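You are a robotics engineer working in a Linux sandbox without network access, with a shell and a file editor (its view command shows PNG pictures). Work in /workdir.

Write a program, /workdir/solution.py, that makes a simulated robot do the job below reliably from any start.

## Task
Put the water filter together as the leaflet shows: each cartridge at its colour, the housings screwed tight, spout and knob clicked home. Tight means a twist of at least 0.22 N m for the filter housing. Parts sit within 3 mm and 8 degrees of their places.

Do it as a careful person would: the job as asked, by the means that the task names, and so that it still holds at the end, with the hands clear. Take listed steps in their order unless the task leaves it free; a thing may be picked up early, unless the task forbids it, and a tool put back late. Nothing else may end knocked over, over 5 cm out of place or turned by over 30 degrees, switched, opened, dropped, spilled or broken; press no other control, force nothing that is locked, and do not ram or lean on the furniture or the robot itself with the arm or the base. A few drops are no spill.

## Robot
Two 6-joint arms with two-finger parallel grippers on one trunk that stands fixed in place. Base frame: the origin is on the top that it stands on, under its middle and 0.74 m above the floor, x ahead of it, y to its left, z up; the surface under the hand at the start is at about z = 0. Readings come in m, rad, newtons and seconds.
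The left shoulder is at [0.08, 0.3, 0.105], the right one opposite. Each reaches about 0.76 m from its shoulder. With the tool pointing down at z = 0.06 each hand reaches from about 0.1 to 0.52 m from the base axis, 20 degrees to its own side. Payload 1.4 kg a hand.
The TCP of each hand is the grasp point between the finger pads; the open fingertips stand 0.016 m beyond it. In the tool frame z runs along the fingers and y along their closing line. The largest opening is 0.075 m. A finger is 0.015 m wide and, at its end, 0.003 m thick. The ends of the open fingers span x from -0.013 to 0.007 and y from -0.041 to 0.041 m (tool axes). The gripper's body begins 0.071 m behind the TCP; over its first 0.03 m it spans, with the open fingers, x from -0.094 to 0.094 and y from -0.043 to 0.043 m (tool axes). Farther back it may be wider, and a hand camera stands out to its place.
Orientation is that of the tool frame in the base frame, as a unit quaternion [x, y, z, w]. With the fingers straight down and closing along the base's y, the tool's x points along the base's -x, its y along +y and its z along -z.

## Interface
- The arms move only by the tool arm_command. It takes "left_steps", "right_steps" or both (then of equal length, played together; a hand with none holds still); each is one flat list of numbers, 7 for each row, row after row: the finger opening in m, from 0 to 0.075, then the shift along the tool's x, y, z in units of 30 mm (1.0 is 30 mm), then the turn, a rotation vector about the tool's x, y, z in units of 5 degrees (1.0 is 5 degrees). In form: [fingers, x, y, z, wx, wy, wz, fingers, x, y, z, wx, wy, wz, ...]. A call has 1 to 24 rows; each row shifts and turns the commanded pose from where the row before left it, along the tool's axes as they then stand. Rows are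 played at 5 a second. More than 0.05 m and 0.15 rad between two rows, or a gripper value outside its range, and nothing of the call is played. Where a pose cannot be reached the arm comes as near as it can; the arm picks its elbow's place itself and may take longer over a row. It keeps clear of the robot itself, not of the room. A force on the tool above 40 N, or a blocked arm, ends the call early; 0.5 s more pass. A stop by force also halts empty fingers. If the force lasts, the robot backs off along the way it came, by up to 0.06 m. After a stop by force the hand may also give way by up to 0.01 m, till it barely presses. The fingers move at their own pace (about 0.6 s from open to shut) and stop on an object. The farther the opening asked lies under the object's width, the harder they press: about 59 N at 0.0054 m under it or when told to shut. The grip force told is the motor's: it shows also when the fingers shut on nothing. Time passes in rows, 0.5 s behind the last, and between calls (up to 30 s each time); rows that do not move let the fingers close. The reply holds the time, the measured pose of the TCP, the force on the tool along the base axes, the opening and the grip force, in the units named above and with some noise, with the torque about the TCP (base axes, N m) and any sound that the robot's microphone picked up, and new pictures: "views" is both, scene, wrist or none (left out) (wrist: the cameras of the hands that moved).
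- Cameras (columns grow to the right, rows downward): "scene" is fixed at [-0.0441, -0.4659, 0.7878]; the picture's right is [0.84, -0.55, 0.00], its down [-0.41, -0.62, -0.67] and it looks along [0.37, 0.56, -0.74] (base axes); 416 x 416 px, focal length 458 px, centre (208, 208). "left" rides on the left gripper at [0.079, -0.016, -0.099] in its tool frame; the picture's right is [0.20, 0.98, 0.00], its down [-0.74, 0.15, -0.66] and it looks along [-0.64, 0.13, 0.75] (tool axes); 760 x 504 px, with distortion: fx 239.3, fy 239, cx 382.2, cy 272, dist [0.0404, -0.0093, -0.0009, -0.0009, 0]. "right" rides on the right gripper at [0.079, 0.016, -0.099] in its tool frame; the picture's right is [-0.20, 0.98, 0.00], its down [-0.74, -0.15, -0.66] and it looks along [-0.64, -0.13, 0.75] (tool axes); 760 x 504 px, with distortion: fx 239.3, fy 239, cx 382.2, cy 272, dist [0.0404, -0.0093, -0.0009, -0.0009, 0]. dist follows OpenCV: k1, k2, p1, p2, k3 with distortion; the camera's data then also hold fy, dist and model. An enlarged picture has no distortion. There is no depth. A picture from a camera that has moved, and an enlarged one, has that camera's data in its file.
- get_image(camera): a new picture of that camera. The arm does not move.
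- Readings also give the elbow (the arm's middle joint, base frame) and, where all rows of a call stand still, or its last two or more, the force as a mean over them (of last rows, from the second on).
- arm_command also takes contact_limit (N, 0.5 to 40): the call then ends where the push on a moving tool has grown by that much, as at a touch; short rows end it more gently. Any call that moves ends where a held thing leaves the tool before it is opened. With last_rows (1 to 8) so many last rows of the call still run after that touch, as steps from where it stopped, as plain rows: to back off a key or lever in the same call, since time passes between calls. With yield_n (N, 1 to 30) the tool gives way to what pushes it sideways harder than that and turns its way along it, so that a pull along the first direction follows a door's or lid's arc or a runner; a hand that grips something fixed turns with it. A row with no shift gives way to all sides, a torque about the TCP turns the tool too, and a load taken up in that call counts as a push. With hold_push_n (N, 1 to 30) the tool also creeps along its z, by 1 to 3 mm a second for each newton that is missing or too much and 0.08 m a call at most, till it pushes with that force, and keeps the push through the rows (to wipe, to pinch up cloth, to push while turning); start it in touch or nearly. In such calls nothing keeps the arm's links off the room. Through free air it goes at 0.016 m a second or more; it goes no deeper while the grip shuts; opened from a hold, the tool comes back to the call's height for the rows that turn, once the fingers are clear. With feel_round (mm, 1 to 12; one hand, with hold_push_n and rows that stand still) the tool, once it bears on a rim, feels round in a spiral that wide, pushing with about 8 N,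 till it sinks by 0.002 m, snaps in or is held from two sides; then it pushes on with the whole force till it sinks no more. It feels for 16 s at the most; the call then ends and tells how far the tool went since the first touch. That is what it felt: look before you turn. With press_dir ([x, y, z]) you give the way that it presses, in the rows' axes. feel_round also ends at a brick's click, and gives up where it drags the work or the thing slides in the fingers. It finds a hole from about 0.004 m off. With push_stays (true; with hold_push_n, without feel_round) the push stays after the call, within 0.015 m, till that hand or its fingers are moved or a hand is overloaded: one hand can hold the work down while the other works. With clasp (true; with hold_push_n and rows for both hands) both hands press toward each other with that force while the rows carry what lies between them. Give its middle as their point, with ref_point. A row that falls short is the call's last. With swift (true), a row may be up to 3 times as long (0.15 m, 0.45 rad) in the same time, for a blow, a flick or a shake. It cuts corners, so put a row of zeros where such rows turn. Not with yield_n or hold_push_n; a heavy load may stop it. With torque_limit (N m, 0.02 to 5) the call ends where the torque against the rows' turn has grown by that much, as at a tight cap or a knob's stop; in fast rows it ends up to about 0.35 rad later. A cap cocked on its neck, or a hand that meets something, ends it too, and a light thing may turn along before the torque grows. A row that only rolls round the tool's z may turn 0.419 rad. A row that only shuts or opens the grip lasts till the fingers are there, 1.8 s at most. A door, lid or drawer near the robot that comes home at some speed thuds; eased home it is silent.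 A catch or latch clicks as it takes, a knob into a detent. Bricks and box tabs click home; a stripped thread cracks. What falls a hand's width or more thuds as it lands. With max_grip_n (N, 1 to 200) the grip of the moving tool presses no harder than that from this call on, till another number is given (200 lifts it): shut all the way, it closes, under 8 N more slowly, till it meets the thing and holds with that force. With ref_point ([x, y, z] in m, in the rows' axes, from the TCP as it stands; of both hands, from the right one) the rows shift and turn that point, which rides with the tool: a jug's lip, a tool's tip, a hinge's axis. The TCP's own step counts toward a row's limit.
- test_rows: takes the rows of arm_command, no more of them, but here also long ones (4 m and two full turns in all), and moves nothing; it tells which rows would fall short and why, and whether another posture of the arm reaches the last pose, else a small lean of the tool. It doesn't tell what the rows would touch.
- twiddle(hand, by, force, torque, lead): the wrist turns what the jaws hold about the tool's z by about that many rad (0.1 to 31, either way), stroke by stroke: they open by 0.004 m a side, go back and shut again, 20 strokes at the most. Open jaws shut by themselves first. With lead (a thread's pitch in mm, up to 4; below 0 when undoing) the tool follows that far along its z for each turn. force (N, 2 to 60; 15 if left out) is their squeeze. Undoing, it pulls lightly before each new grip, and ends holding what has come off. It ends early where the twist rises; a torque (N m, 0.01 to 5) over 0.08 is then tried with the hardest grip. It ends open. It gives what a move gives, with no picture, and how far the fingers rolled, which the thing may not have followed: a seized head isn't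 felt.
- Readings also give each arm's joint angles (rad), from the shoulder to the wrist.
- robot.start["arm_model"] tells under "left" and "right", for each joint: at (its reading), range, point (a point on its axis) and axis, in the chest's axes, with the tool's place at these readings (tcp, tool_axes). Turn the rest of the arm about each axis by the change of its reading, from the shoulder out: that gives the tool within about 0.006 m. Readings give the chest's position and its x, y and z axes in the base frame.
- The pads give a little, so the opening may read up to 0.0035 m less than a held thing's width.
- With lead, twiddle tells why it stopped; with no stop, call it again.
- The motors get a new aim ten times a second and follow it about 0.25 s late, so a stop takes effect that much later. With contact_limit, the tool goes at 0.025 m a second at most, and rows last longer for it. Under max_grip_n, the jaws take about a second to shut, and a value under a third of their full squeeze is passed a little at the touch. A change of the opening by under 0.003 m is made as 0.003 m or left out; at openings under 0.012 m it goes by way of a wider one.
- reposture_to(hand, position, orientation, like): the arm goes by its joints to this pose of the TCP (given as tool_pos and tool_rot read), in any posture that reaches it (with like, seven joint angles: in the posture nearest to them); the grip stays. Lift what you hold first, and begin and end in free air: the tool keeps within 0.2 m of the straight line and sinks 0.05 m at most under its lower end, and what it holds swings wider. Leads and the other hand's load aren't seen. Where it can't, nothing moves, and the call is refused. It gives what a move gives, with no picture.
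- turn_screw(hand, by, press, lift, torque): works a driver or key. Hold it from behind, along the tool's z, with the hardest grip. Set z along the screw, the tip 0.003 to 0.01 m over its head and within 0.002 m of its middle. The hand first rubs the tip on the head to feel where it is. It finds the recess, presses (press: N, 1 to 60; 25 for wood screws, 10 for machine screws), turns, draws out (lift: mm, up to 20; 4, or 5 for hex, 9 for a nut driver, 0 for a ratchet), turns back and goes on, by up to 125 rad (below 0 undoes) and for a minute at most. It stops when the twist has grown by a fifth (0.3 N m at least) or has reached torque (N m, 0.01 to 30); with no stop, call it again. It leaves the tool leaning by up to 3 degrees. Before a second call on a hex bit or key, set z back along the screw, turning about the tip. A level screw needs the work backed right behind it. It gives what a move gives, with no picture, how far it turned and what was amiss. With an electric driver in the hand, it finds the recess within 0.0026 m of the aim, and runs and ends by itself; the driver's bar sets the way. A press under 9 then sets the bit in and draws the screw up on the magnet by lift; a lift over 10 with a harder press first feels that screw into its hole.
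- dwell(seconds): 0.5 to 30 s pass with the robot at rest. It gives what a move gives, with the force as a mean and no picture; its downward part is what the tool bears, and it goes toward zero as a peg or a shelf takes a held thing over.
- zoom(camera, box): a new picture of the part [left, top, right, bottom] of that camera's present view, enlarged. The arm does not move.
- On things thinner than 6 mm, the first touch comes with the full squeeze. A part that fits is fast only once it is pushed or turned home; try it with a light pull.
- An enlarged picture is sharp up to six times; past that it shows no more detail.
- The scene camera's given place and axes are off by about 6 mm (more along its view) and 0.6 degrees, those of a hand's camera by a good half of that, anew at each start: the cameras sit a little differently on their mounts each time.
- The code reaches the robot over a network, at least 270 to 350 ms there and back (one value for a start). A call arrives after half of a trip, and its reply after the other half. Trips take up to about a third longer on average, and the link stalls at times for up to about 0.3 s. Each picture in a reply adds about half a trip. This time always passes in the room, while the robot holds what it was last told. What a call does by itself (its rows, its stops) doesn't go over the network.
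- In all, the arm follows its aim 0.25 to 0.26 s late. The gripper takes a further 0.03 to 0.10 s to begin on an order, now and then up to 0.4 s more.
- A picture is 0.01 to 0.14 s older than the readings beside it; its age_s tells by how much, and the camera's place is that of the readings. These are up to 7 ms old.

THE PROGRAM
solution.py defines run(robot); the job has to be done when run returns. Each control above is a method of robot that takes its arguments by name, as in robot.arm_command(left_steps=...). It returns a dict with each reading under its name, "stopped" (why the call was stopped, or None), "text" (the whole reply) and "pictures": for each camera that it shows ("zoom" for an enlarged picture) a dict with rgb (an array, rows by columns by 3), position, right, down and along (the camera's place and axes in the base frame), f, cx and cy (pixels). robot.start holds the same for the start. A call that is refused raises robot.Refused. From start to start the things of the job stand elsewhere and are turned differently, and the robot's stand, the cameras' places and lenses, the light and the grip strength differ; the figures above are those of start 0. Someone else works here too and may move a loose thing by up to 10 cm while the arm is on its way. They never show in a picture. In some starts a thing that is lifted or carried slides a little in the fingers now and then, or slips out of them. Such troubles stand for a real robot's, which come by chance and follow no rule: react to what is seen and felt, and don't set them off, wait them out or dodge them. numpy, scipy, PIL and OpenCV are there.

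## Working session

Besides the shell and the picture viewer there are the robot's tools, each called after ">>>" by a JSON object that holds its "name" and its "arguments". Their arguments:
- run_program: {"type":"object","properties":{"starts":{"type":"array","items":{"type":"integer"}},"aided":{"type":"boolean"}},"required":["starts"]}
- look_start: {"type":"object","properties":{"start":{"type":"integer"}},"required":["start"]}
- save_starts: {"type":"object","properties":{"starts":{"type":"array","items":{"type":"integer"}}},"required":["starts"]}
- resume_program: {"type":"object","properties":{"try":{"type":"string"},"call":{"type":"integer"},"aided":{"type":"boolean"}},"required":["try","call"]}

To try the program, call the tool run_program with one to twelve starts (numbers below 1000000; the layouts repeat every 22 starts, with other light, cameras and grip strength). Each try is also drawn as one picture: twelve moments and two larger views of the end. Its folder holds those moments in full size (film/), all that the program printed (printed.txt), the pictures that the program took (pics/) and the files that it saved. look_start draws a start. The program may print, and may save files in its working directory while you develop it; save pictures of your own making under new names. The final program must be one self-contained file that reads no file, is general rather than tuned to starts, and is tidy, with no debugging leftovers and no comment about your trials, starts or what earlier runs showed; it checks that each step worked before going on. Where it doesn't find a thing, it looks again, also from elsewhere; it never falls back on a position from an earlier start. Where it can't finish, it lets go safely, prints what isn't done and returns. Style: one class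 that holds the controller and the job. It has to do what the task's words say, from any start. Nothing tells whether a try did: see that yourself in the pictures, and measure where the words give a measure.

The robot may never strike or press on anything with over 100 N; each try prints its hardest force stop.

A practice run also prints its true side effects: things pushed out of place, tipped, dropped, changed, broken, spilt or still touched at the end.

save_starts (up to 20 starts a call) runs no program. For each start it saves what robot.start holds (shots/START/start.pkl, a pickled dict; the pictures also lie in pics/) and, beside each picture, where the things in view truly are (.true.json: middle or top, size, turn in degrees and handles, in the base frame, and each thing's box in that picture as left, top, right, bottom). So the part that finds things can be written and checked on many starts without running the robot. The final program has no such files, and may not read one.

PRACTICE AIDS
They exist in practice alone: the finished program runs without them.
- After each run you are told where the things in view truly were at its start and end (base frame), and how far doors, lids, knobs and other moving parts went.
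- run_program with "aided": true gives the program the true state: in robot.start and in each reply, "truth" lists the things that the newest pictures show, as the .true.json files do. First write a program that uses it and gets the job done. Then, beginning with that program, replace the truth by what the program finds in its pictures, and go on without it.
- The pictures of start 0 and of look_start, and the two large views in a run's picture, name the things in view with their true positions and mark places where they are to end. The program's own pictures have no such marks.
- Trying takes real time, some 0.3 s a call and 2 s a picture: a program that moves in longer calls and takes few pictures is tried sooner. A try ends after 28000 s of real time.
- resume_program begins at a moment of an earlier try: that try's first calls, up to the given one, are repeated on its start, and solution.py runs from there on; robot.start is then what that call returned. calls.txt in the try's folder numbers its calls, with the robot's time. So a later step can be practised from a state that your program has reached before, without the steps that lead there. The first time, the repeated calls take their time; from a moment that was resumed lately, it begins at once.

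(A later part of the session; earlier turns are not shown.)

```bash
cd /workdir/dev; cat src/50_finding.py src/55_grips.py src/60_motion.py
```

```text
# ---------------------------------------------------------------- finding parts

def colour_map(view):
    """For each pixel the index in COLOURS of what it looks like."""
    pixels = view.image[::4, ::4].reshape(-1, 3)
    white = pixels[np.argsort(pixels.sum(1))[int(0.78 * len(pixels)):int(0.96 * len(pixels))]].mean(0)
    logs = np.log(view.image / white + 0.05).astype(np.float32)
    redness, blueness, light = logs[..., 0] - logs[..., 1], logs[..., 2] - logs[..., 1], logs.mean(-1)
    around = cv2.morphologyEx(light, cv2.MORPH_CLOSE, np.ones((17, 17), np.uint8))
    black = light < np.clip(around - 0.3, -1.4, -0.95)
    colours = np.where(black, COLOURS.index('black'), COLOURS.index('plain')).astype(np.uint8)
    for name, (red, blue, least) in TINTS.items():
        strength = red * redness + blue * blueness - 1.5 * np.maximum(abs(blue * redness - red * blueness) - 0.04, 0)
        colours[strength > least + 0.3 * (light < -1.5)] = COLOURS.index(name)
    return colours * view.free


def read_labels(views):
    """The colours of the three labels on the base."""
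    points = LABELS[:, None] + np.linspace(-0.012, 0.012, 5)[:, None] * Y
    seen = np.hstack([sample(view.colours, project(view, points), cv2.INTER_NEAREST) for view in views])
    return max(permutations(CARTRIDGE_COLOURS),
               key=lambda order: sum(np.sum(row == COLOURS.index(colour)) for row, colour in zip(seen, order)))


def silhouette(view, solids):
    """The pixels that these solids cover."""
    covered = np.zeros_like(view.free)
    for solid in solids:
        rim = spokes(12) if solid.round else grid((-1, 1), (-1, 1), [0])
        points = apply(solid.pose, np.vstack([rim + z * Z for z in np.linspace(-1, 1, 5)]) * solid.half)
        pixels = project(view, points[(points - view.pose[:3, 3]) @ view.pose[:3, 2] > 0.01])
        if len(pixels) > 2:
            cv2.fillConvexPoly(covered, cv2.convexHull(np.rint(pixels).astype(np.int32)), 1)
    return cv2.dilate(covered, np.ones((3, 3), np.uint8)) > 0


def likeness(view, colour, explained):
    """1 where the view shows this colour, -1 where it shows bare room, about 0 where it tells nothing."""
    values = {'unseen': 0, 'plain': -1, colour: 1}
    like = np.float32([values.get(name, -0.2) for name in COLOURS])[view.colours]
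    like[silhouette(view, view.solids) & ((like < 0) | (colour == 'black'))] = 0
    like[silhouette(view, explained) & (like > 0)] = 0
    return like


def probe_points(kind, poses, eye):
    """The kind's probes as they lie, for this eye, on a part at each of these poses."""
    axis, to_eye = poses[:, :3, 2], eye - middle_of(kind, poses)
    across = unit(np.cross(axis, to_eye))
    near = np.cross(across, axis)
    rim = near * np.where(dot(axis, to_eye) > 0, -1, 1)[:, None]
    return kind.probes[:, :4] @ np.stack([across, near, rim, axis], 1) + poses[:, None, :3, 3]


def match(kind, poses, views, likes, solids=None):
    """How many views' worth of evidence there is for a part at each pose, and how many could tell."""
    score, telling, weights = 0.0, 0.0, kind.probes[:, 4]
    for view, like in zip(views, likes):
        points = probe_points(kind, poses, view.pose[:3, 3])
        values = sample(like, project(view, points))
        if solids is not None:
            values *= ~hidden(view.pose[:3, 3], points.reshape(-1, 3), solids).reshape(values.shape)
        score = score + np.where(weights > 0, values, np.maximum(values, 0)) @ weights
        telling = telling + abs(values) @ np.maximum(weights, 0)
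    return score, telling


def floor_under(points):
    heights = np.zeros(points.shape[:-1])
    for slab in FLOORS:
        over = np.all(abs(points[..., :2] - slab.pose[:2, 3]) < slab.half[:2], -1)
        heights = np.where(over, slab.pose[2, 3] + slab.half[2], heights)
    return heights


def posed(kind, middles, axes):
    return frame(middles - kind.length / 2 * axes[..., 2], axes)


def middle_of(kind, pose):
    return pose[..., :3, 3] + kind.length / 2 * pose[..., :3, 2]


def likely_poses(kind, views, likes):
    """Standing and lying poses at the spots where the views show the most of the part's colour."""
    step = 0.003 if kind is SEAL else kind.radius / 4
    spots = grid(np.arange(-0.34, 0.27, step), np.arange(-0.62, 0.62, step), [0])
    spots[:, 2] = floor_under(spots)
    lying = turn(Z, np.arange(12) * math.pi / 12) @ turn(Y, math.pi / 2)
    poses = []
    for height, axes in [(kind.length / 2, np.eye(3)[None]), (kind.radius, lying)][:1 if kind is SEAL else 2]:
        points = (spots + height * Z)[:, None] + (0.025 * spokes(5) if kind is SEAL else ORIGIN[None])
        shown = sum(np.maximum(sample(like, project(view, points)), -0.5).mean(1) for view, like in zip(views, likes))
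        best = np.argsort(-shown)[:400]
        poses.append(posed(kind, (spots[best] + height * Z)[:, None], axes).reshape(-1, 4, 4))
    return np.vstack(poses)


def best_near(kind, pose, pivot, spread, views, likes, random):
    """The pose that matches the views best, within about this spread along and about the pivot's axes."""
    def poses(steps):
        return pivot @ frame(steps[..., :3] * spread[:3], turn(steps[..., 3:] * spread[3:])) @ inverse(pivot) @ pose

    step, width = np.zeros(6), np.ones(6)
    for _ in range(5):
        steps = step + width * random.normal(size=(200, 6))
        best = steps[np.argsort(0.01 * norm(steps) ** 2 - match(kind, poses(steps), views, likes)[0])[:20]]
        step, width = best.mean(0), 0.8 * best.std(0) + 0.2 * width
    return poses(step)


def flipped(kind, pose):
    return pose @ frame(kind.length * Z, turn(X, math.pi))


def at_rest(kind, pose):
    """The pose made to stand or lie flat on what is under it, or None if it is far from doing so."""
    middle, axis = middle_of(kind, pose), pose[:3, 2]
    for ideal, height, slack in ((np.sign(axis[2]) * Z, kind.length / 2, 0.3), (unit(axis * [1, 1, 0]), kind.radius, 0.04)):
        place = middle * [1, 1, 0] + (floor_under(middle) + height) * Z
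        if norm(ideal - axis) < slack and norm(place - middle) < 0.004 and kind is not SPOUT:
            return posed(kind, place, aligned(axis, ideal) @ pose[:3, :3])
    return None


def end_vote(part, view, solids):
    """Above 0 if the view bears out which end of the part is the open one: only the closed end looks smooth."""
    kind, vote = part.kind, 0.0
    face = np.vstack([ring / 4 * spokes(4 * ring) for ring in (1, 2, 3, 4)])
    x, y = face[:, :2].T
    smooth = np.c_[x * 0 + 1, x, y, x * x, x * y, y * y]
    for end, way in ((0, -1), (kind.length, 1)):
        points = apply(part.pose, face * (kind.radius - 0.0075) + end * Z)
        to_eye = view.pose[:3, 3] - points.mean(0)
        facing = way * unit(to_eye) @ part.pose[:3, 2]
        pixels = facing * 1.7 * kind.radius * view.focal[0] / norm(to_eye)
        if 0.42 < facing < 0.88 and pixels > 14 and in_sight(view, points, solids).all():
            logs = np.log(sample(view.image, project(view, points)) + 10)
            rough = norm(np.std(logs - smooth @ np.linalg.lstsq(smooth, logs, rcond=None)[0], 0))
            vote -= way * np.clip(math.log(rough / 0.08) / 0.4, -1, 1) * min(pixels / 25, 1)
    return vote


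# ---------------------------------------------------------------- grips

WAYS = np.arange(24) * math.tau / 24
BACK_OFF = 0.05


def backed(tool, by=BACK_OFF):
    return tool @ frame(-by * Z)


def grips_on(kind):
    """The tool's poses in the part's frame: a row for each grip, of the ways round the part that come to the same."""
    height, aside, tilt = grid(kind.heights, kind.asides, np.radians(kind.tilts)).T
    tools = frame(np.c_[0 * aside, aside, height], tool_axes(0, tilt)) @ frame((-0.001, 0, -kind.pinch))
    grips = frame(ORIGIN, turn(Z, WAYS)) @ tools[:, None]
    grips = grips[:, ::2].reshape(-1, 1, 4, 4) if kind is SPOUT else grips
    if kind is SEAL:
        return grips
    balls = hand_balls(1, kind.width + 0.016)
    gaps = [distance(apply(backed(grips[:, 0], by), balls[:, :3]), kind.solids) - balls[:, 3] for by in (0, 0.02, 0.04)]
    return grips[np.min(gaps, (0, 2)) > 0.004]


def seating_quality(kind, grips):
    """How well a part is seen, guided and pushed onto its seat with these grips."""
    tilt = np.degrees(np.arctan2(-grips[..., 2, 0], -grips[..., 2, 2]))
    if kind is KNOB or kind is SEAL:
        return np.interp(tilt, (-90, -45, -15, 0, 20, 45, 90), (0.02, 0.2, 0.8, 1, 1, 0.5, 0.02))
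    return np.interp(tilt, (-90, -45, -15, 0, 15, 40, 60, 90), (0.02, 0.15, 0.3, 0.75, 1, 1, 0.55, 0.05))


def lift_off(kind, pose):
    """How far straight up a part at this pose has to go to be free."""
    return kind.stops[0] + 0.01 if floor_under(pose[:3, 3]) > 0.04 and pose[2, 2] > 0.9 else 0.03


def miss(pose, seat):
    """How far (m, rad) a part's lower end and axis are from the seat's."""
    return norm(pose[:3, 3] - seat[:3, 3]), norm(pose[:3, 2] - seat[:3, 2])

# ---------------------------------------------------------------- the job

def between(a, b, speed=1.0):
    """Readings for the rows of a joint move from a to b, eased at both ends."""
    tools = links(np.linspace(a, b, 9))[:, 6]
    steps = np.array([step_between(u, v) for u, v in zip(tools, tools[1:])])
    count = int(8 * max(norm(steps[:, :3]).max() / 0.032, norm(steps[:, 3:]).max() / 0.09) / speed) + 1
    paces = np.r_[0.4, np.ones(count), 0.4] if count > 1 else np.ones(2)
    return a + np.cumsum(paces / paces.sum())[:, None] * (b - a)


def effort(a, b):
    return norm((a - b) * [1.2, 1.2, 1, 0.6, 0.5, 0.35])


class FilterAssembly:
    """Calibrates the arms on the filter base, finds the parts and fits them in the leaflet's order."""

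    def __init__(self, robot):
        self.robot = robot
        self.random = np.random.default_rng(0)
        self.arms = [new_arm('left'), new_arm('right')]
        self.parts = []
        self.steps = []
        self.clicked = False
        self.station = np.eye(4)
        self.scene_pose = None
        self.reply = None
        self.note(robot.start)
        for arm in self.arms:
            self.forget_aim(arm)

    # ------------------------------------------------------------ moving

    def note(self, reply):
        self.reply = reply
        self.clicked |= 'snap' in str(reply.get('heard'))
        for arm in self.arms:
            told = frame(reply[f'{arm.name}_tool_pos'], Rotation.from_quat(reply[f'{arm.name}_tool_rot']).as_matrix())
            arm.q = joint_angles(inverse(arm.told_foot) @ told)[0]
            arm.width = reply[f'{arm.name}_opening']
            self.follow_hand(arm)

    @staticmethod
    def follow_hand(arm):
        if arm.held is not None:
            arm.held.pose = tool_pose(arm) @ arm.in_hand

    @staticmethod
    def forget_aim(arm):
        arm.aim, arm.slack = arm.q.copy(), np.array([-FRICTION, FRICTION])

    def send(self, arm, aims, **options):
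        """Takes the commanded pose through those of these joint angles. Tells whether all rows ran."""
        tools = links(np.vstack([arm.aim, aims]))[:, 6]
        steps = inverse(tools[:-1]) @ tools[1:]
        rows = np.c_[np.full(len(steps), arm.opening), steps[:, :3, 3] / 0.03,
                     Rotation.from_matrix(steps[:, :3, :3]).as_rotvec(degrees=True) / 5]
        for batch in np.array_split(rows, math.ceil(len(rows) / 24)):
            self.note(self.robot.arm_command(views='none', **{f'{arm.name}_steps': batch.ravel().tolist()}, **options))
            if self.reply['stopped'] or 'out of reach' in self.reply['text']:
                self.forget_aim(arm)
                if arm.held is not None and not self.holds(arm):
                    raise RuntimeError(f'the {arm.held.kind.name} slipped out of the fingers')
                return False
        arm.aim = aims[-1]
        return True

    def holds(self, arm):
        return 'left the tool' not in str(self.reply['stopped']) and arm.width > 0.6 * arm.held.kind.width

    def play(self, arm, path, touching=False):
        """Moves through these readings, aiming ahead of them by the friction of each joint.

        Moves that touch nothing also teach how large that friction is.
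        """
        lag, way, aims = np.clip(arm.aim - arm.q, *arm.slack), arm.way, [arm.aim]
        start = arm.q
        for step, q in zip(np.diff(np.vstack([start, path]), axis=0), path):
            lag, way = np.clip(lag + 10 * step, *arm.slack), np.clip(way + step / BACKLASH, -1, 1)
            aims.append(q + lag)
        ran = self.send(arm, np.array(aims[1:] + aims[-1:]))
        arrived = ran and effort(arm.q, path[-1]) < 0.08
        arm.way = way if arrived and len(path) > 3 else np.clip(arm.way + (arm.q - start) / BACKLASH, -1, 1)
        if arrived and not touching:
            for side, sign in enumerate((-1, 1)):
                slid = (lag == arm.slack[side]) & (sign * (arm.q - start) > 0.0015)
                change = 0.3 * slid * (np.clip(arm.aim - arm.q, -4 * FRICTION, 4 * FRICTION) - lag)
                arm.slack[side] += change
                arm.slack[1 - side] += change / 2
            drift = 0.15 * arm.slack.mean(0) * (arm.held is None)
            arm.aim, arm.slack = arm.aim - drift, np.sort(arm.slack - drift, axis=0)
        return arrived

    def straight(self, arm, goal, step=0.008, touching=False):
        """Moves the tool along a straight line."""
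        start = tool_pose(arm)
        whole = step_between(start, goal)
        count = int(max(norm(whole[:3]) / step, norm(whole[3:]) / 0.06)) + 1
        tools = nudged(start, whole * np.linspace(0, 1, count + 1)[1:, None])
        path, room = readings_for(arm, tools)
        for _ in range(3):
            path, room = readings_for(arm, tools, np.clip(arm.way + (path - arm.q) / BACKLASH, -1, 1))
        if room.min() < -0.1:
            raise RuntimeError('out of reach')
        return self.play(arm, np.clip(path, LOWEST + 0.015, HIGHEST - 0.015), touching)

    def settle(self, arm, goal, within=0.0009, point=ORIGIN):
        """Corrects the tool's pose till this point of the tool frame is where it belongs."""
        for _ in range(5):
            if norm(apply(tool_pose(arm), point[None]) - apply(goal, point[None]))[0] < within:
                break
            self.straight(arm, goal)

    def grip(self, arm, opening, force=200, rows=2):
        arm.opening = float(np.clip(opening, 0, WIDEST))
        self.send(arm, np.tile(arm.aim, (rows, 1)), max_grip_n=force)
        return arm.width

    # ------------------------------------------------------------ finding a way

    def robot_feet(self):
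        feet = [rod(a.foot[:3, 3], a.foot[:3, 3] + 0.16 * Z, 0.05) for a in self.arms]
        plates = [box(a.foot[:3, 3] - 0.01 * X, (0.038, 0.105, 0.008)) for a in self.arms]
        return feet + plates + placed(inverse(self.station), [rod(ORIGIN, 0.12 * Z, 0.055)])

    def part_solids(self, apart=None):
        return [solid for part in self.parts if part.pose is not None and part is not apart
                for solid in placed(part.pose, part.kind.solids)]

    def obstacles(self, arm, apart, other_at):
        """All that the arm has to keep off, but for one part, with the other arm at these readings."""
        return [TABLE, BOARD, BASE] + SURROUNDINGS + FITTINGS + self.robot_feet() + self.part_solids(apart) \
            + arm_solids(self.other(arm), other_at)

    def in_the_way(self, arm):
        """What the arm has to keep off now. While a part's place is unknown, it could be anywhere."""
        unknown = [part.kind for part in self.parts if part.pose is None and part.kind is not SEAL]
        anywhere = [box((0, 0, 0), (0.3, 0.62, 0.125))] if unknown else []
        return self.obstacles(arm, arm.held, self.other(arm).q) + anywhere \
            + [post(HOLDER - 0.02 * Y, 0.165, 0.05)] * any(kind is SPOUT for kind in unknown)

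    def other(self, arm):
        return self.arms[arm is self.arms[0]]

    @staticmethod
    def clearance(arm, q, solids, balls):
        frames = true_links(arm, q)
        points = apply(frames[..., 6, :, :], balls[:, :3])
        hand = (distance(points, solids, 0.065) - balls[:, 3]).min(-1)
        in_upper_arm = apply(inverse(frames[..., 1, :, :]), points)
        own = (distance(in_upper_arm, [rod(ORIGIN, 0.28 * Z, 0.045)]) - balls[:, 3]).min(-1)
        return np.minimum.reduce([hand, own, distance(link_balls(frames)[..., 1:, :], solids).min(-1) - 0.048])

    @staticmethod
    def carried_balls(arm):
        balls = hand_balls(arm.side, max(arm.opening, arm.width))
        if arm.held is None:
            return balls
        skin = arm.held.kind.skin
        return np.vstack([balls, np.c_[apply(arm.in_hand, skin[:, :3]), skin[:, 3]]])

    def route(self, arm, goal, room):
        """Readings to pass on the way to the goal, keeping this much room where its ends allow."""
        solids, balls, ends = self.in_the_way(arm), self.carried_balls(arm), np.array([arm.q, goal])
        at_ends, tips = self.clearance(arm, ends, solids, balls), tool_pose(arm, ends)[:, :3, 3]

        def advance(a, b):
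            """The stretch from a toward b that is free, and whether it gets there."""
            q = np.linspace(a, b, 3 + int(effort(a, b) / 0.03))
            away = norm(tool_pose(arm, q)[:, None, :3, 3] - tips)
            free = self.clearance(arm, q, solids, balls) > np.minimum(room, (at_ends - 0.002 + 0.1 * away).min(1))
            return (q, True) if free[1:].all() else (q[:max(np.argmin(free[1:]), 1)], False)

        def shortened(stops):
            for _ in range(40):
                way = np.vstack([np.linspace(a, b, 4, endpoint=False) for a, b in zip(stops, stops[1:])] + [goal])
                i, k = np.sort(self.random.choice(len(way), 2, replace=False))
                i, k = (i // 4 * 4, (k + 3) // 4 * 4) if self.random.random() < 0.7 else (i, k)
                shorter = stops[:(i + 3) // 4] + [way[i], way[k]] + stops[k // 4 + 1:]
                costs = [sum(effort(a, b) + 0.2 for a, b in zip(s, s[1:])) for s in (shorter, stops)]
                if costs[0] < costs[1] - 0.01 and advance(way[i], way[k])[1]:
                    stops = shorter
            return stops

        if advance(*ends)[1]:
            return [goal]
        trees = [[[end]] for end in ends]
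        for attempt in range(250):
            spread = self.random.uniform(0.1, 0.7) * (self.random.normal(size=6) * 0.7 - [0, 0.5, 0.2, 0, 0, 0])
            target = np.clip(arm.q + self.random.uniform(-0.1, 1.1) * (goal - arm.q) + spread, LOWEST + 0.08, HIGHEST - 0.08)
            if readings_for(arm, tool_pose(arm, target))[1] < 0.04:
                continue
            for tree in trees[::1 if attempt % 2 else -1]:
                branch = min(tree, key=lambda stops: effort(stops[-1], target))
                stretch, there = advance(branch[-1], target)
                target = stretch[-1]
                tree.append(branch + [target] * (len(stretch) > 1))
            if there:
                return shortened(trees[0][-1] + trees[1][-1][-2::-1])[1:]
        return None

    def travel(self, arm, goal):
        stops = self.route(arm, goal, 0.02) or self.route(arm, goal, 0.01)
        if stops is None:
            raise RuntimeError('no free way')
        speed = 1.0 if arm.held is None else 0.7
        if not self.play(arm, np.vstack([between(a, b, speed) for a, b in zip([arm.q] + stops, stops)])):
            raise RuntimeError('stopped on the way')

    def rest(self, arm):
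        """Readings with the hand raised and swung as far aside as there is room."""
        q = np.array([(swing * arm.side, -0.5, -0.25, 1.3, 0, 0) for swing in (0.7, 0.5, 0.3, 0.1, -0.1)])
        room = self.clearance(arm, q, SURROUNDINGS, hand_balls(arm.side, WIDEST))
        return q[np.argmax(np.minimum(room, 0.03))]

    def park(self, arm):
        if effort(arm.q, self.rest(arm)) > 0.1:
            self.travel(arm, self.rest(arm))
```

```bash
cd /workdir/dev; cat src/70_looking.py src/72_parts.py src/80_plan.py
```

```text
    # ------------------------------------------------------------ looking

    def fit_camera(self, view, doubt, reaches):
        """Corrects the view's pose by the edges of the base and the board."""
        solids = self.part_solids()

        def evidence(pose, reach):
            view.pose = pose
            edges = station_edges(pose[:3, 3], reach > 7)
            on_base = edges[:, 2] > 0.0101
            seen = in_sight(view, edges[:, :3], solids) & (on_base | ~hidden(pose[:3, 3], edges[:, :3], [BASE]))
            return [(view, edges[seen])]

        prior = view.pose
        span = 3 * math.sqrt(np.diag(doubt)[3:].max()) + 3 * math.sqrt(np.diag(doubt)[:3].max())
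        start = prior
        for width, step in ((3, 0.02), (1.5, 0.007)):
            if span > 4 * step:
                angles = np.arange(-min(span, 0.15), min(span, 0.15) + 1e-6, step)
                moves = start @ frame(ORIGIN, turn(grid(angles, angles, angles))) @ inverse(start)
                edges = evidence(start, 8)[0][1][::2]
                start = inverse(best_move(view, edges, moves, width)) @ start if len(edges) else start
                span = 0.029
        fit = fit_pose(start, prior, doubt, evidence, reaches, -1)
        fit.sound = fit.good >= (40 if reaches[0] > 7 else 15) and fit.share > 0.5
        view.pose = fit.pose if fit.sound else prior
        return fit

    def hand_view(self, arm):
        view = new_view(self.robot.get_image(camera=arm.name)['pictures'][arm.name])
        view.q = joint_angles(inverse(arm.told_foot) @ view.pose @ inverse(arm.told_mount))[0]
        view.way, view.solids = arm.way, arm_solids(self.other(arm)) + arm_solids(arm)[:1] + self.robot_feet()
        view.pose = arm.mount
        mask_hand(view, arm.width)
        return view

    def look(self, arm):
        """A picture of the arm's camera. Where it shows the base, it improves the arm's calibration."""
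        view = self.hand_view(arm)
        view.pose, by_error, by_joint = camera_model(arm, view.q, view.way)
        doubt = by_error @ arm.doubt @ by_error.T + 2 * model_scatter(by_joint)
        view.fit = self.fit_camera(view, doubt, (12, 12, 8, 5, 3, 2, 2) if len(arm.sightings) < 5 else (7, 5, 3, 2, 2))
        if view.fit.sound:
            arm.sightings.append(Record(q=view.q, way=view.way, pose=view.pose, weight=view.fit.weight, pull=view.fit.pull))
            calibrate(arm)
        view.pose, view.tool = camera_model(arm, view.q, view.way, True)[0], true_links(arm, view.q, view.way)[6]
        view.colours = colour_map(view)
        self.follow_hand(arm)
        return view

    def look_scene(self):
        view = new_view(self.robot.get_image(camera='scene')['pictures']['scene'])
        view.pose = view.pose if self.scene_pose is None else self.scene_pose
        view.solids = arm_solids(self.arms[0]) + arm_solids(self.arms[1]) + self.robot_feet()
        view.colours = colour_map(view)
        return view

    def find_station(self):
        """Finds the filter base in the scene picture; from then on places count from it."""
        view = self.look_scene()
        told = view.pose
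        edges = station_edges(told[:3, 3] - 0.3 * X)[::4]
        spots = grid(np.arange(0.12, 0.5, 0.006), np.arange(-0.3, 0.36, 0.006), [0], np.arange(-0.3, 0.31, 0.05))
        station = best_move(view, edges, frame(spots[:, :3], turn(Z, spots[:, 3])), 2.5)
        view.pose, view.solids = inverse(station) @ told, placed(inverse(station), view.solids)
        doubt = np.diag([0.015] * 3 + [0.008, 0.008, 0.02]) ** 2
        view.pose = self.fit_camera(view, doubt, (8, 6, 4, 3)).pose
        slide = best_move(view, station_edges(view.pose[:3, 3]), frame(np.arange(-0.2, 0.2, 0.002)[:, None] * Y), 1.5)
        view.pose, view.solids = inverse(slide) @ view.pose, placed(inverse(slide), view.solids)
        fit = self.fit_camera(view, doubt / 4, (5, 4, 3, 2, 2))
        if not fit.sound:
            return False
        level = told @ inverse(view.pose)
        self.station = frame(level[:3, 3] * [1, 1, 0], turn(Z, math.atan2(level[1, 0], level[0, 0])))
        self.scene_pose = view.pose
        for arm in self.arms:
            arm.foot = inverse(self.station) @ arm.told_foot
        return True

    def vantages(self, arm, target, nearest, farthest):
        """Free readings from which the hand's camera sees the target at such a distance, and the camera's poses."""
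        q = self.random.uniform((-1.45, -1.0, -1.1, -0.2, -0.9, -1.5), (1.45, 0.9, 0.9, 1.42, 0.9, 1.5), (30000, 6))
        cameras = true_foot(arm) @ links(q)[:, 6] @ arm.mount
        seen = apply(inverse(cameras), target[None])[:, 0]
        x, y = (seen[:, :2] / np.maximum(seen[:, 2:], 1e-6)).T
        q = q[(abs(x) < 0.6) & (y > -0.8) & (y < -0.3) & (norm(seen) > nearest) & (norm(seen) < farthest)
              & (cameras[:, 2, 3] < 0.42)][:900]
        q = q[readings_for(arm, tool_pose(arm, q))[1] > 0.1]
        q = q[self.clearance(arm, q, self.in_the_way(arm), self.carried_balls(arm)) > 0.025][:250]
        return q, tool_pose(arm, q) @ arm.mount

    def calibrate_arm(self, arm):
        """Looks at the base from postures that tell the most about the arm. Gives the views."""
        marks = grid((-0.05, 0.05), np.linspace(-0.165, 0.165, 5), [BASE_TOP])
        q, cameras = self.vantages(arm, BASE.pose[:3, 3] + 0.03 * arm.side * Y, 0.22, 0.48)
        local = apply(inverse(cameras), marks)
        x, y = (local[..., i] / np.maximum(local[..., 2], 1e-3) for i in (0, 1))
        worth = np.mean(((abs(x) < 1.3) & (y > -1.0) & (y < -0.2)) * np.minimum(1, 0.3 / norm(local)), 1)
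        views, left = [], list(range(len(q)))
        while left and len(arm.sightings) < 7 and len(views) < 14:
            gains = []
            for i in left:
                by_error = camera_model(arm, q[i], np.sign(q[i] - arm.q))[1] / np.array([0.001] * 3 + [0.003] * 3)[:, None]
                news = np.linalg.slogdet(np.eye(6) + by_error @ arm.doubt @ by_error.T)[1]
                gains.append((news if arm.sightings else 0) + 8 * worth[i] - 0.5 * effort(arm.q, q[i]))
            self.travel(arm, q[left.pop(int(np.argmax(gains)))])
            views.append(self.look(arm))
            if len(views) == 1:
                arm.mount = fit_mount(arm, views).pose
                calibrate(arm)
        mount = fit_mount(arm, views)
        if len(arm.sightings) < 5 or mount.share < 0.7:
            raise RuntimeError(f'the {arm.name} camera could not be calibrated')
        arm.mount = mount.pose
        calibrate(arm)
        views = [view for view in views if view.fit.sound]
        for view, seen in zip(views, arm.sightings):
            view.pose = seen.pose
        return views

    def prepare(self):
        """Calibrates both arms, reads the labels and finds the parts."""
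        found = self.find_station()
        for arm in self.arms:
            arm.opening = WIDEST
            self.play(arm, between(arm.q, arm.q + [0, -0.3, 0, -0.1, 0, 0], 0.7))
            self.play(arm, between(arm.q, self.rest(arm) * [found, 1, 1, 1, 1, 1]))
        if not (found or self.find_station()):
            raise RuntimeError('the filter base is not in sight')
        self.parts = [Record(kind=step.kind, colour=step.colour, pose=None, last_place=None, vote=0, fast=False)
                      for step in leaflet_steps(CARTRIDGE_COLOURS)[::-1]]
        views = []
        for arm in self.arms:
            views += self.calibrate_arm(arm)
            self.park(arm)
        self.steps = leaflet_steps(read_labels(views))
        self.locate_lost(views + [self.look_scene()])


    # ------------------------------------------------------------ finding the parts

    def likes(self, part, views):
        explained = [solid for other in self.parts if other.colour == part.colour and other is not part
                     and other.pose is not None for solid in placed(other.pose, other.kind.solids)]
        return [likeness(view, part.colour, explained + RAILS * (part.colour == 'black')) for view in views]

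    def hiding(self, part):
        """What may hide this part. A housing's clear wall and a seal's hole hide nothing worth the name."""
        return [BASE] + FITTINGS[:6:2] * (part.kind is SEAL) \
            + [solid for other in self.parts if other.pose is not None and other is not part and other.kind is not SEAL
               and not (part.kind is HOUSING and norm(other.pose[:2, 3] - part.pose[:2, 3]) < 0.01)
               for solid in placed(other.pose, other.kind.solids)]

    def edges_seen(self, part, pose, views):
        solids = self.hiding(part)
        edges = [moved(pose, part_edges(part, apply(inverse(pose), view.pose[None, :3, 3])[0])) for view in views]
        return [(view, rows[in_sight(view, rows[:, :3], solids)]) for view, rows in zip(views, edges)]

    def measure(self, part, views, pivot, spread):
        """Fits the part to the views; its pose may be off by about the spread along and about the pivot's axes."""
        kind, start, spread = part.kind, part.pose, np.array(spread)
        if kind is not SPOUT:
            likes = self.likes(part, views)
            start = best_near(kind, start, pivot, spread, views, likes, self.random)
        axes = pivot[:3, :3]
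        lever = np.cross(axes.T, part.pose[:3, 3] - pivot[:3, 3]).T
        root = np.block([[axes, lever], [0 * axes, axes]]) * spread
        fit = fit_pose(start, part.pose, root @ root.T, lambda pose, _: self.edges_seen(part, pose, views), (5, 3, 2, 2))
        fit.score, fit.telling = len(views) * fit.share, len(views) * 0.6
        if kind is not SPOUT:
            fit.score, fit.telling = np.ravel(match(kind, fit.pose[None], views, likes, self.hiding(part)))
        fit.sound = fit.good >= 10 and fit.share > 0.35 and fit.score >= max(1.25 - 2 * fit.share, 0) * fit.telling
        return fit

    def guesses(self, part, views):
        """The most likely poses of a lost part: the best standing one, the best lying one and the best seat."""
        kind = part.kind
        if kind is SPOUT:
            poses = frame(HOLDER, turn(Z, WAYS) @ turn(Y, 0.07))
            part.pose = poses[0]
            traces = [[trace(view, edges, 2) for view, edges in self.edges_seen(part, pose, views) if len(edges)]
                      for pose in poses]
            return [poses[np.argmax([sum(np.sum(found & (abs(off) < 1.5)) for off, _, found in t) for t in traces])]]
        likes = self.likes(part, views)
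        poses = likely_poses(kind, views, likes)
        poses = poses[distance(middle_of(kind, poses), [BASE] + self.part_solids(part)) > 0.4 * min(kind.radius, kind.length)]
        seats = np.array([step.seat if kind is HOUSING else step.home for step in self.steps if step.kind is kind])
        groups = [group for group in (poses[poses[:, 2, 2] > 0.5], poses[poses[:, 2, 2] < 0.5], seats) if len(group)]
        return [group[np.argmax(match(kind, group, views, likes)[0])] for group in groups]

    def locate_lost(self, views):
        """Seeks the lost parts in these views."""
        for part in self.parts:
            if part.pose is None:
                kind, fits = part.kind, []
                for part.pose in self.guesses(part, views):
                    fit = self.measure(part, views, frame(middle_of(kind, part.pose)), [min(kind.radius / 5, 0.003 + kind.length / 40)] * 3 + [0.12] * 3)
                    resting = at_rest(kind, fit.pose)
                    fit.worth = fit.score * (0.5 + fit.share) * (1 if resting is None else 1.2)
                    fit.pose = fit.pose if resting is None else resting
                    fits.append(fit)
                best = max(fits, key=lambda fit: fit.worth)
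                part.pose = best.pose if best.sound and best.score > 1.1 else None
                part.vote = float(kind is KNOB and best.pose[2, 2] > 0.9)
                if part.pose is not None:
                    self.tell_ends(part, views)

    def tell_ends(self, part, views):
        """Turns the part's frame so that its open end is the lower one, as far as the views tell."""
        if part.kind is HOUSING or part.kind is KNOB:
            part.vote += sum(end_vote(part, view, self.hiding(part)) for view in views)
            if part.vote < 0:
                part.pose, part.vote = flipped(part.kind, part.pose), -part.vote
        else:
            part.vote = math.inf

    def lose(self, part):
        part.last_place, part.pose = middle_of(part.kind, part.pose) * [1, 1, 0] + 0.03 * Z, None
        for step in self.steps:
            step.part = None if step.part is part else step.part

    def look_at(self, target, earlier, liking=lambda directions: 0):
        """A view of the target from the nearer arm, from another direction than the earlier views."""
        for arm in sorted(self.arms, key=lambda a: (a.held is not None, norm(a.foot[:3, 3] - target))):
            q, cameras = self.vantages(arm, target, 0.18, 0.4)
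            if len(q):
                self.park(self.other(arm))
                eyes = cameras[:, :3, 3]
                directions = unit(eyes - target)
                solids = [s for s in self.part_solids() + self.robot_feet() if distance(target, [s]) > 0.005]
                news = np.min([norm(directions - unit(view.pose[:3, 3] - target)) for view in earlier] + [0 * q[:, 0] + 0.7], 0)
                merit = news + liking(directions) + 0.5 * directions[:, 2] - hidden(target, eyes, solids) - 0.15 * effort(q, arm.q)
                self.travel(arm, q[np.argmax(merit)])
                return self.look(arm)
        return self.look_scene()

    def search(self, wanted):
        """Looks round for the lost parts: where they were last, then all over the table."""
        def lost():
            return [part for part in self.parts if part.pose is None]

        targets = [part.last_place for part in lost() if part.last_place is not None for _ in range(3)]
        if any(part.kind is wanted for part in lost()):
            targets += [np.array((x, side * y, 0.03)) for side in (1, -1)
                        for x, y in ((-0.12, 0.12), (-0.1, 0.33), (-0.12, 0.48), (0.12, 0.42), (0.13, 0.25), (0.12, 0.05))]
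        views = [self.look_scene()] if targets else []
        for target in targets:
            if lost():
                views.append(self.look_at(target, views))
                self.locate_lost(views)
        for part in lost():
            part.last_place = None

    def make_sure_of_ends(self, part):
        views = []
        while part.vote < 0.9 and len(views) < 3:
            middle, axis = middle_of(part.kind, part.pose), part.pose[:3, 2]
            views.append(self.look_at(middle, views, lambda directions: -4 * abs(abs(directions @ axis) - 0.72)))
            self.confirm(part, views[-1])
            self.tell_ends(part, views[-1:])

    def confirm(self, part, view):
        """Measures a resting part anew, and counts as lost whatever else the view fails to show."""
        for other in self.parts:
            if other.pose is not None and other.kind.length > 0.02 and other.kind is not SPOUT and not other.fast \
                    and other is not part and not any(step.part is other for step in self.steps[3:6] if self.steps[6].tries):
                score, telling = np.ravel(match(other.kind, other.pose[None], [view], self.likes(other, [view]), self.hiding(other)))
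                if telling > 0.5 and score < -0.4 * telling:
                    self.lose(other)
        turning = 0.1 if abs(part.pose[2, 2]) < 0.7 or part.kind is SPOUT else 0.001
        fit = self.measure(part, [view], frame(middle_of(part.kind, part.pose)), [0.005, 0.005, 0.0015, 0.015, 0.015, turning])
        if not fit.sound:
            self.lose(part)
            raise RuntimeError(f'the {part.kind.name} is not where it was')
        part.pose = fit.pose

    # ------------------------------------------------------------ planning a carry

    def handling(self, arm, part, pose, grips):
        """How well the arm can take or leave the part at this pose with each grip: from 0 to 1."""
        kind, tools = part.kind, pose @ grips
        poses = np.stack([shifted(tools, share * lift_off(kind, pose) * Z) for share in (0, 0.35, 1)]
                         + [backed(tools, by) for by in (0.018, BACK_OFF)], -3)
        return self.merit(arm, part, poses, kind.width + 0.016)

    def merit(self, arm, part, poses, opening):
        """How well the tool gets through each row of poses, by room to move, clearance and ease of the wrist."""
        q, room = readings_for(arm, poses)
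        room = np.minimum(room, 1.7 - abs(q[..., 0])).min(-1)
        merit, able = np.zeros(room.shape), room > 0.05
        if able.any():
            solids = self.obstacles(arm, part, self.rest(self.other(arm)))
            gap = self.clearance(arm, q[able], solids, hand_balls(arm.side, opening)).min(-1)
            gap += 0.0035 * (part.kind is SEAL)             # so thin that the fingertips may touch what it lies on
            strain = np.mean(q[able][..., 4] ** 2 + 0.3 * q[able][..., 5] ** 2, -1)
            fair = (0.4 + 0.6 * np.minimum(room[able] / 0.2, 1)) * (0.5 + 0.5 * np.minimum(gap / 0.01, 1))
            merit[able] = np.where(gap > 0.0012, fair / (1 + 0.15 * strain), 0)
        return merit

    def free_spots(self, kind, reach, count):
        """Level spots with this much room round them: some that both arms reach well, some for each arm."""
        spots = grid(np.arange(-0.24, 0.22, 0.012), np.arange(-0.45, 0.45, 0.012), [0])
        floors = floor_under(spots[:, None] + (reach + 0.006) * spokes(8))
        spots[:, 2] = floors[:, 0]
        room = distance(spots + 0.012 * Z, [BASE] + SURROUNDINGS + FITTINGS + self.robot_feet() + self.part_solids()) - reach
        usable = (np.ptp(floors, axis=1) == 0) & (room > 0.02)
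        spots, room = spots[usable], np.minimum(room[usable], 0.06)
        awkward = [abs(norm(spots - arm.foot[:3, 3]) - 0.3) for arm in self.arms]
        chosen = []
        for cost in [np.max(awkward, 0)] * (2 * count) + awkward * count:
            crowded = sum(norm(spots - spot) < 0.05 for spot in chosen)
            chosen += [spots[np.argmin(crowded + 0.4 * cost - room + 0.03 * norm(spots))]] if len(spots) else []
        return chosen

    def places(self, part, seat, grips, thoroughness):
        """Where the part can be left: its seat, then spots to stand it on, then to lay it on.

        Each has its merits for both arms and all grips, and the value of the best way on to the seat.
        """
        kind, poses = part.kind, [seat]
        if thoroughness > 0 and kind is SPOUT:
            poses += [frame(HOLDER, turn(Z, k * math.pi / 2)) for k in range(4)]
        elif thoroughness > 0:
            poses += [frame(spot) for spot in self.free_spots(kind, kind.radius, 2)]
        if thoroughness > 1 and kind is not SPOUT and kind is not SEAL:
            poses += [posed(kind, spot + kind.radius * Z, turn(Z, k * math.pi / 2) @ turn(Y, math.pi / 2))
                      for spot in self.free_spots(kind, kind.length / 2, 1) for k in range(4)]
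        merits = np.array([[self.handling(arm, part, pose, grips).max(-1) for arm in self.arms] for pose in poses])
        merits[0] *= seating_quality(kind, grips[:, 0])
        carries = np.max(merits[:, None] * merits[None], (2, 3))
        values = np.r_[1.0, np.zeros(len(poses) - 1)]
        for _ in range(3):
            values[1:] = 0.7 * np.max(carries[1:] * values, 1)
        return [Record(pose=pose, merits=m, value=value) for pose, m, value in zip(poses, merits, values)]

    def plan(self, part, seat):
        """The arm and the grip to take the part with, and the places to choose from then. None if there is no way."""
        kind, grips = part.kind, grips_on(part.kind)
        axis = part.pose[:3, 2]
        if kind is not SPOUT and abs(axis[2]) < 0.95:
            level = unit(np.cross(Z, axis))
            part.pose = frame(part.pose[:3, 3], np.c_[np.cross(level, axis), level, axis])
        ends = [part.pose] + [flipped(kind, part.pose)] * (kind is CARTRIDGE or kind is SEAL)
        takes = np.array([[self.handling(arm, part, pose, grips) for arm in self.arms] for pose in ends])
        lever = norm(np.cross(grips[:, 0, :3, 3] - kind.length / 2 * Z, part.pose[2, :3]))
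        takes *= 1 - 3 * lever[:, None] * (kind is not SEAL)
        for thoroughness, enough in enumerate((0.3, 0.04, 0) if takes.any() else ()):
            places = self.places(part, seat, grips, thoroughness)
            values = takes * np.max([place.merits * place.value for place in places], 0)[..., None]
            if values.max() > enough:
                end, arm, grip, way = np.unravel_index(values.argmax(), values.shape)
                part.pose = ends[end]
                return self.arms[arm], grips[grip, way], places
        return None

    def choose_place(self, arm, places):
        """The best of these places for the part as it is held now, turned as suits the arm; or None."""
        kind, best, most = arm.held.kind, None, 0
        turns = frame(ORIGIN, turn(Z, WAYS[:1] if kind is SPOUT else WAYS))
        for place in places:
            values = self.handling(arm, arm.held, place.pose, turns @ inverse(arm.in_hand)) * (place.value + 1e-6)
            values *= seating_quality(kind, inverse(arm.in_hand)) if place is places[0] else 1
            if values.max() > most:
                best, most = place.pose @ turns[values.argmax()], values.max()
        return best
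```

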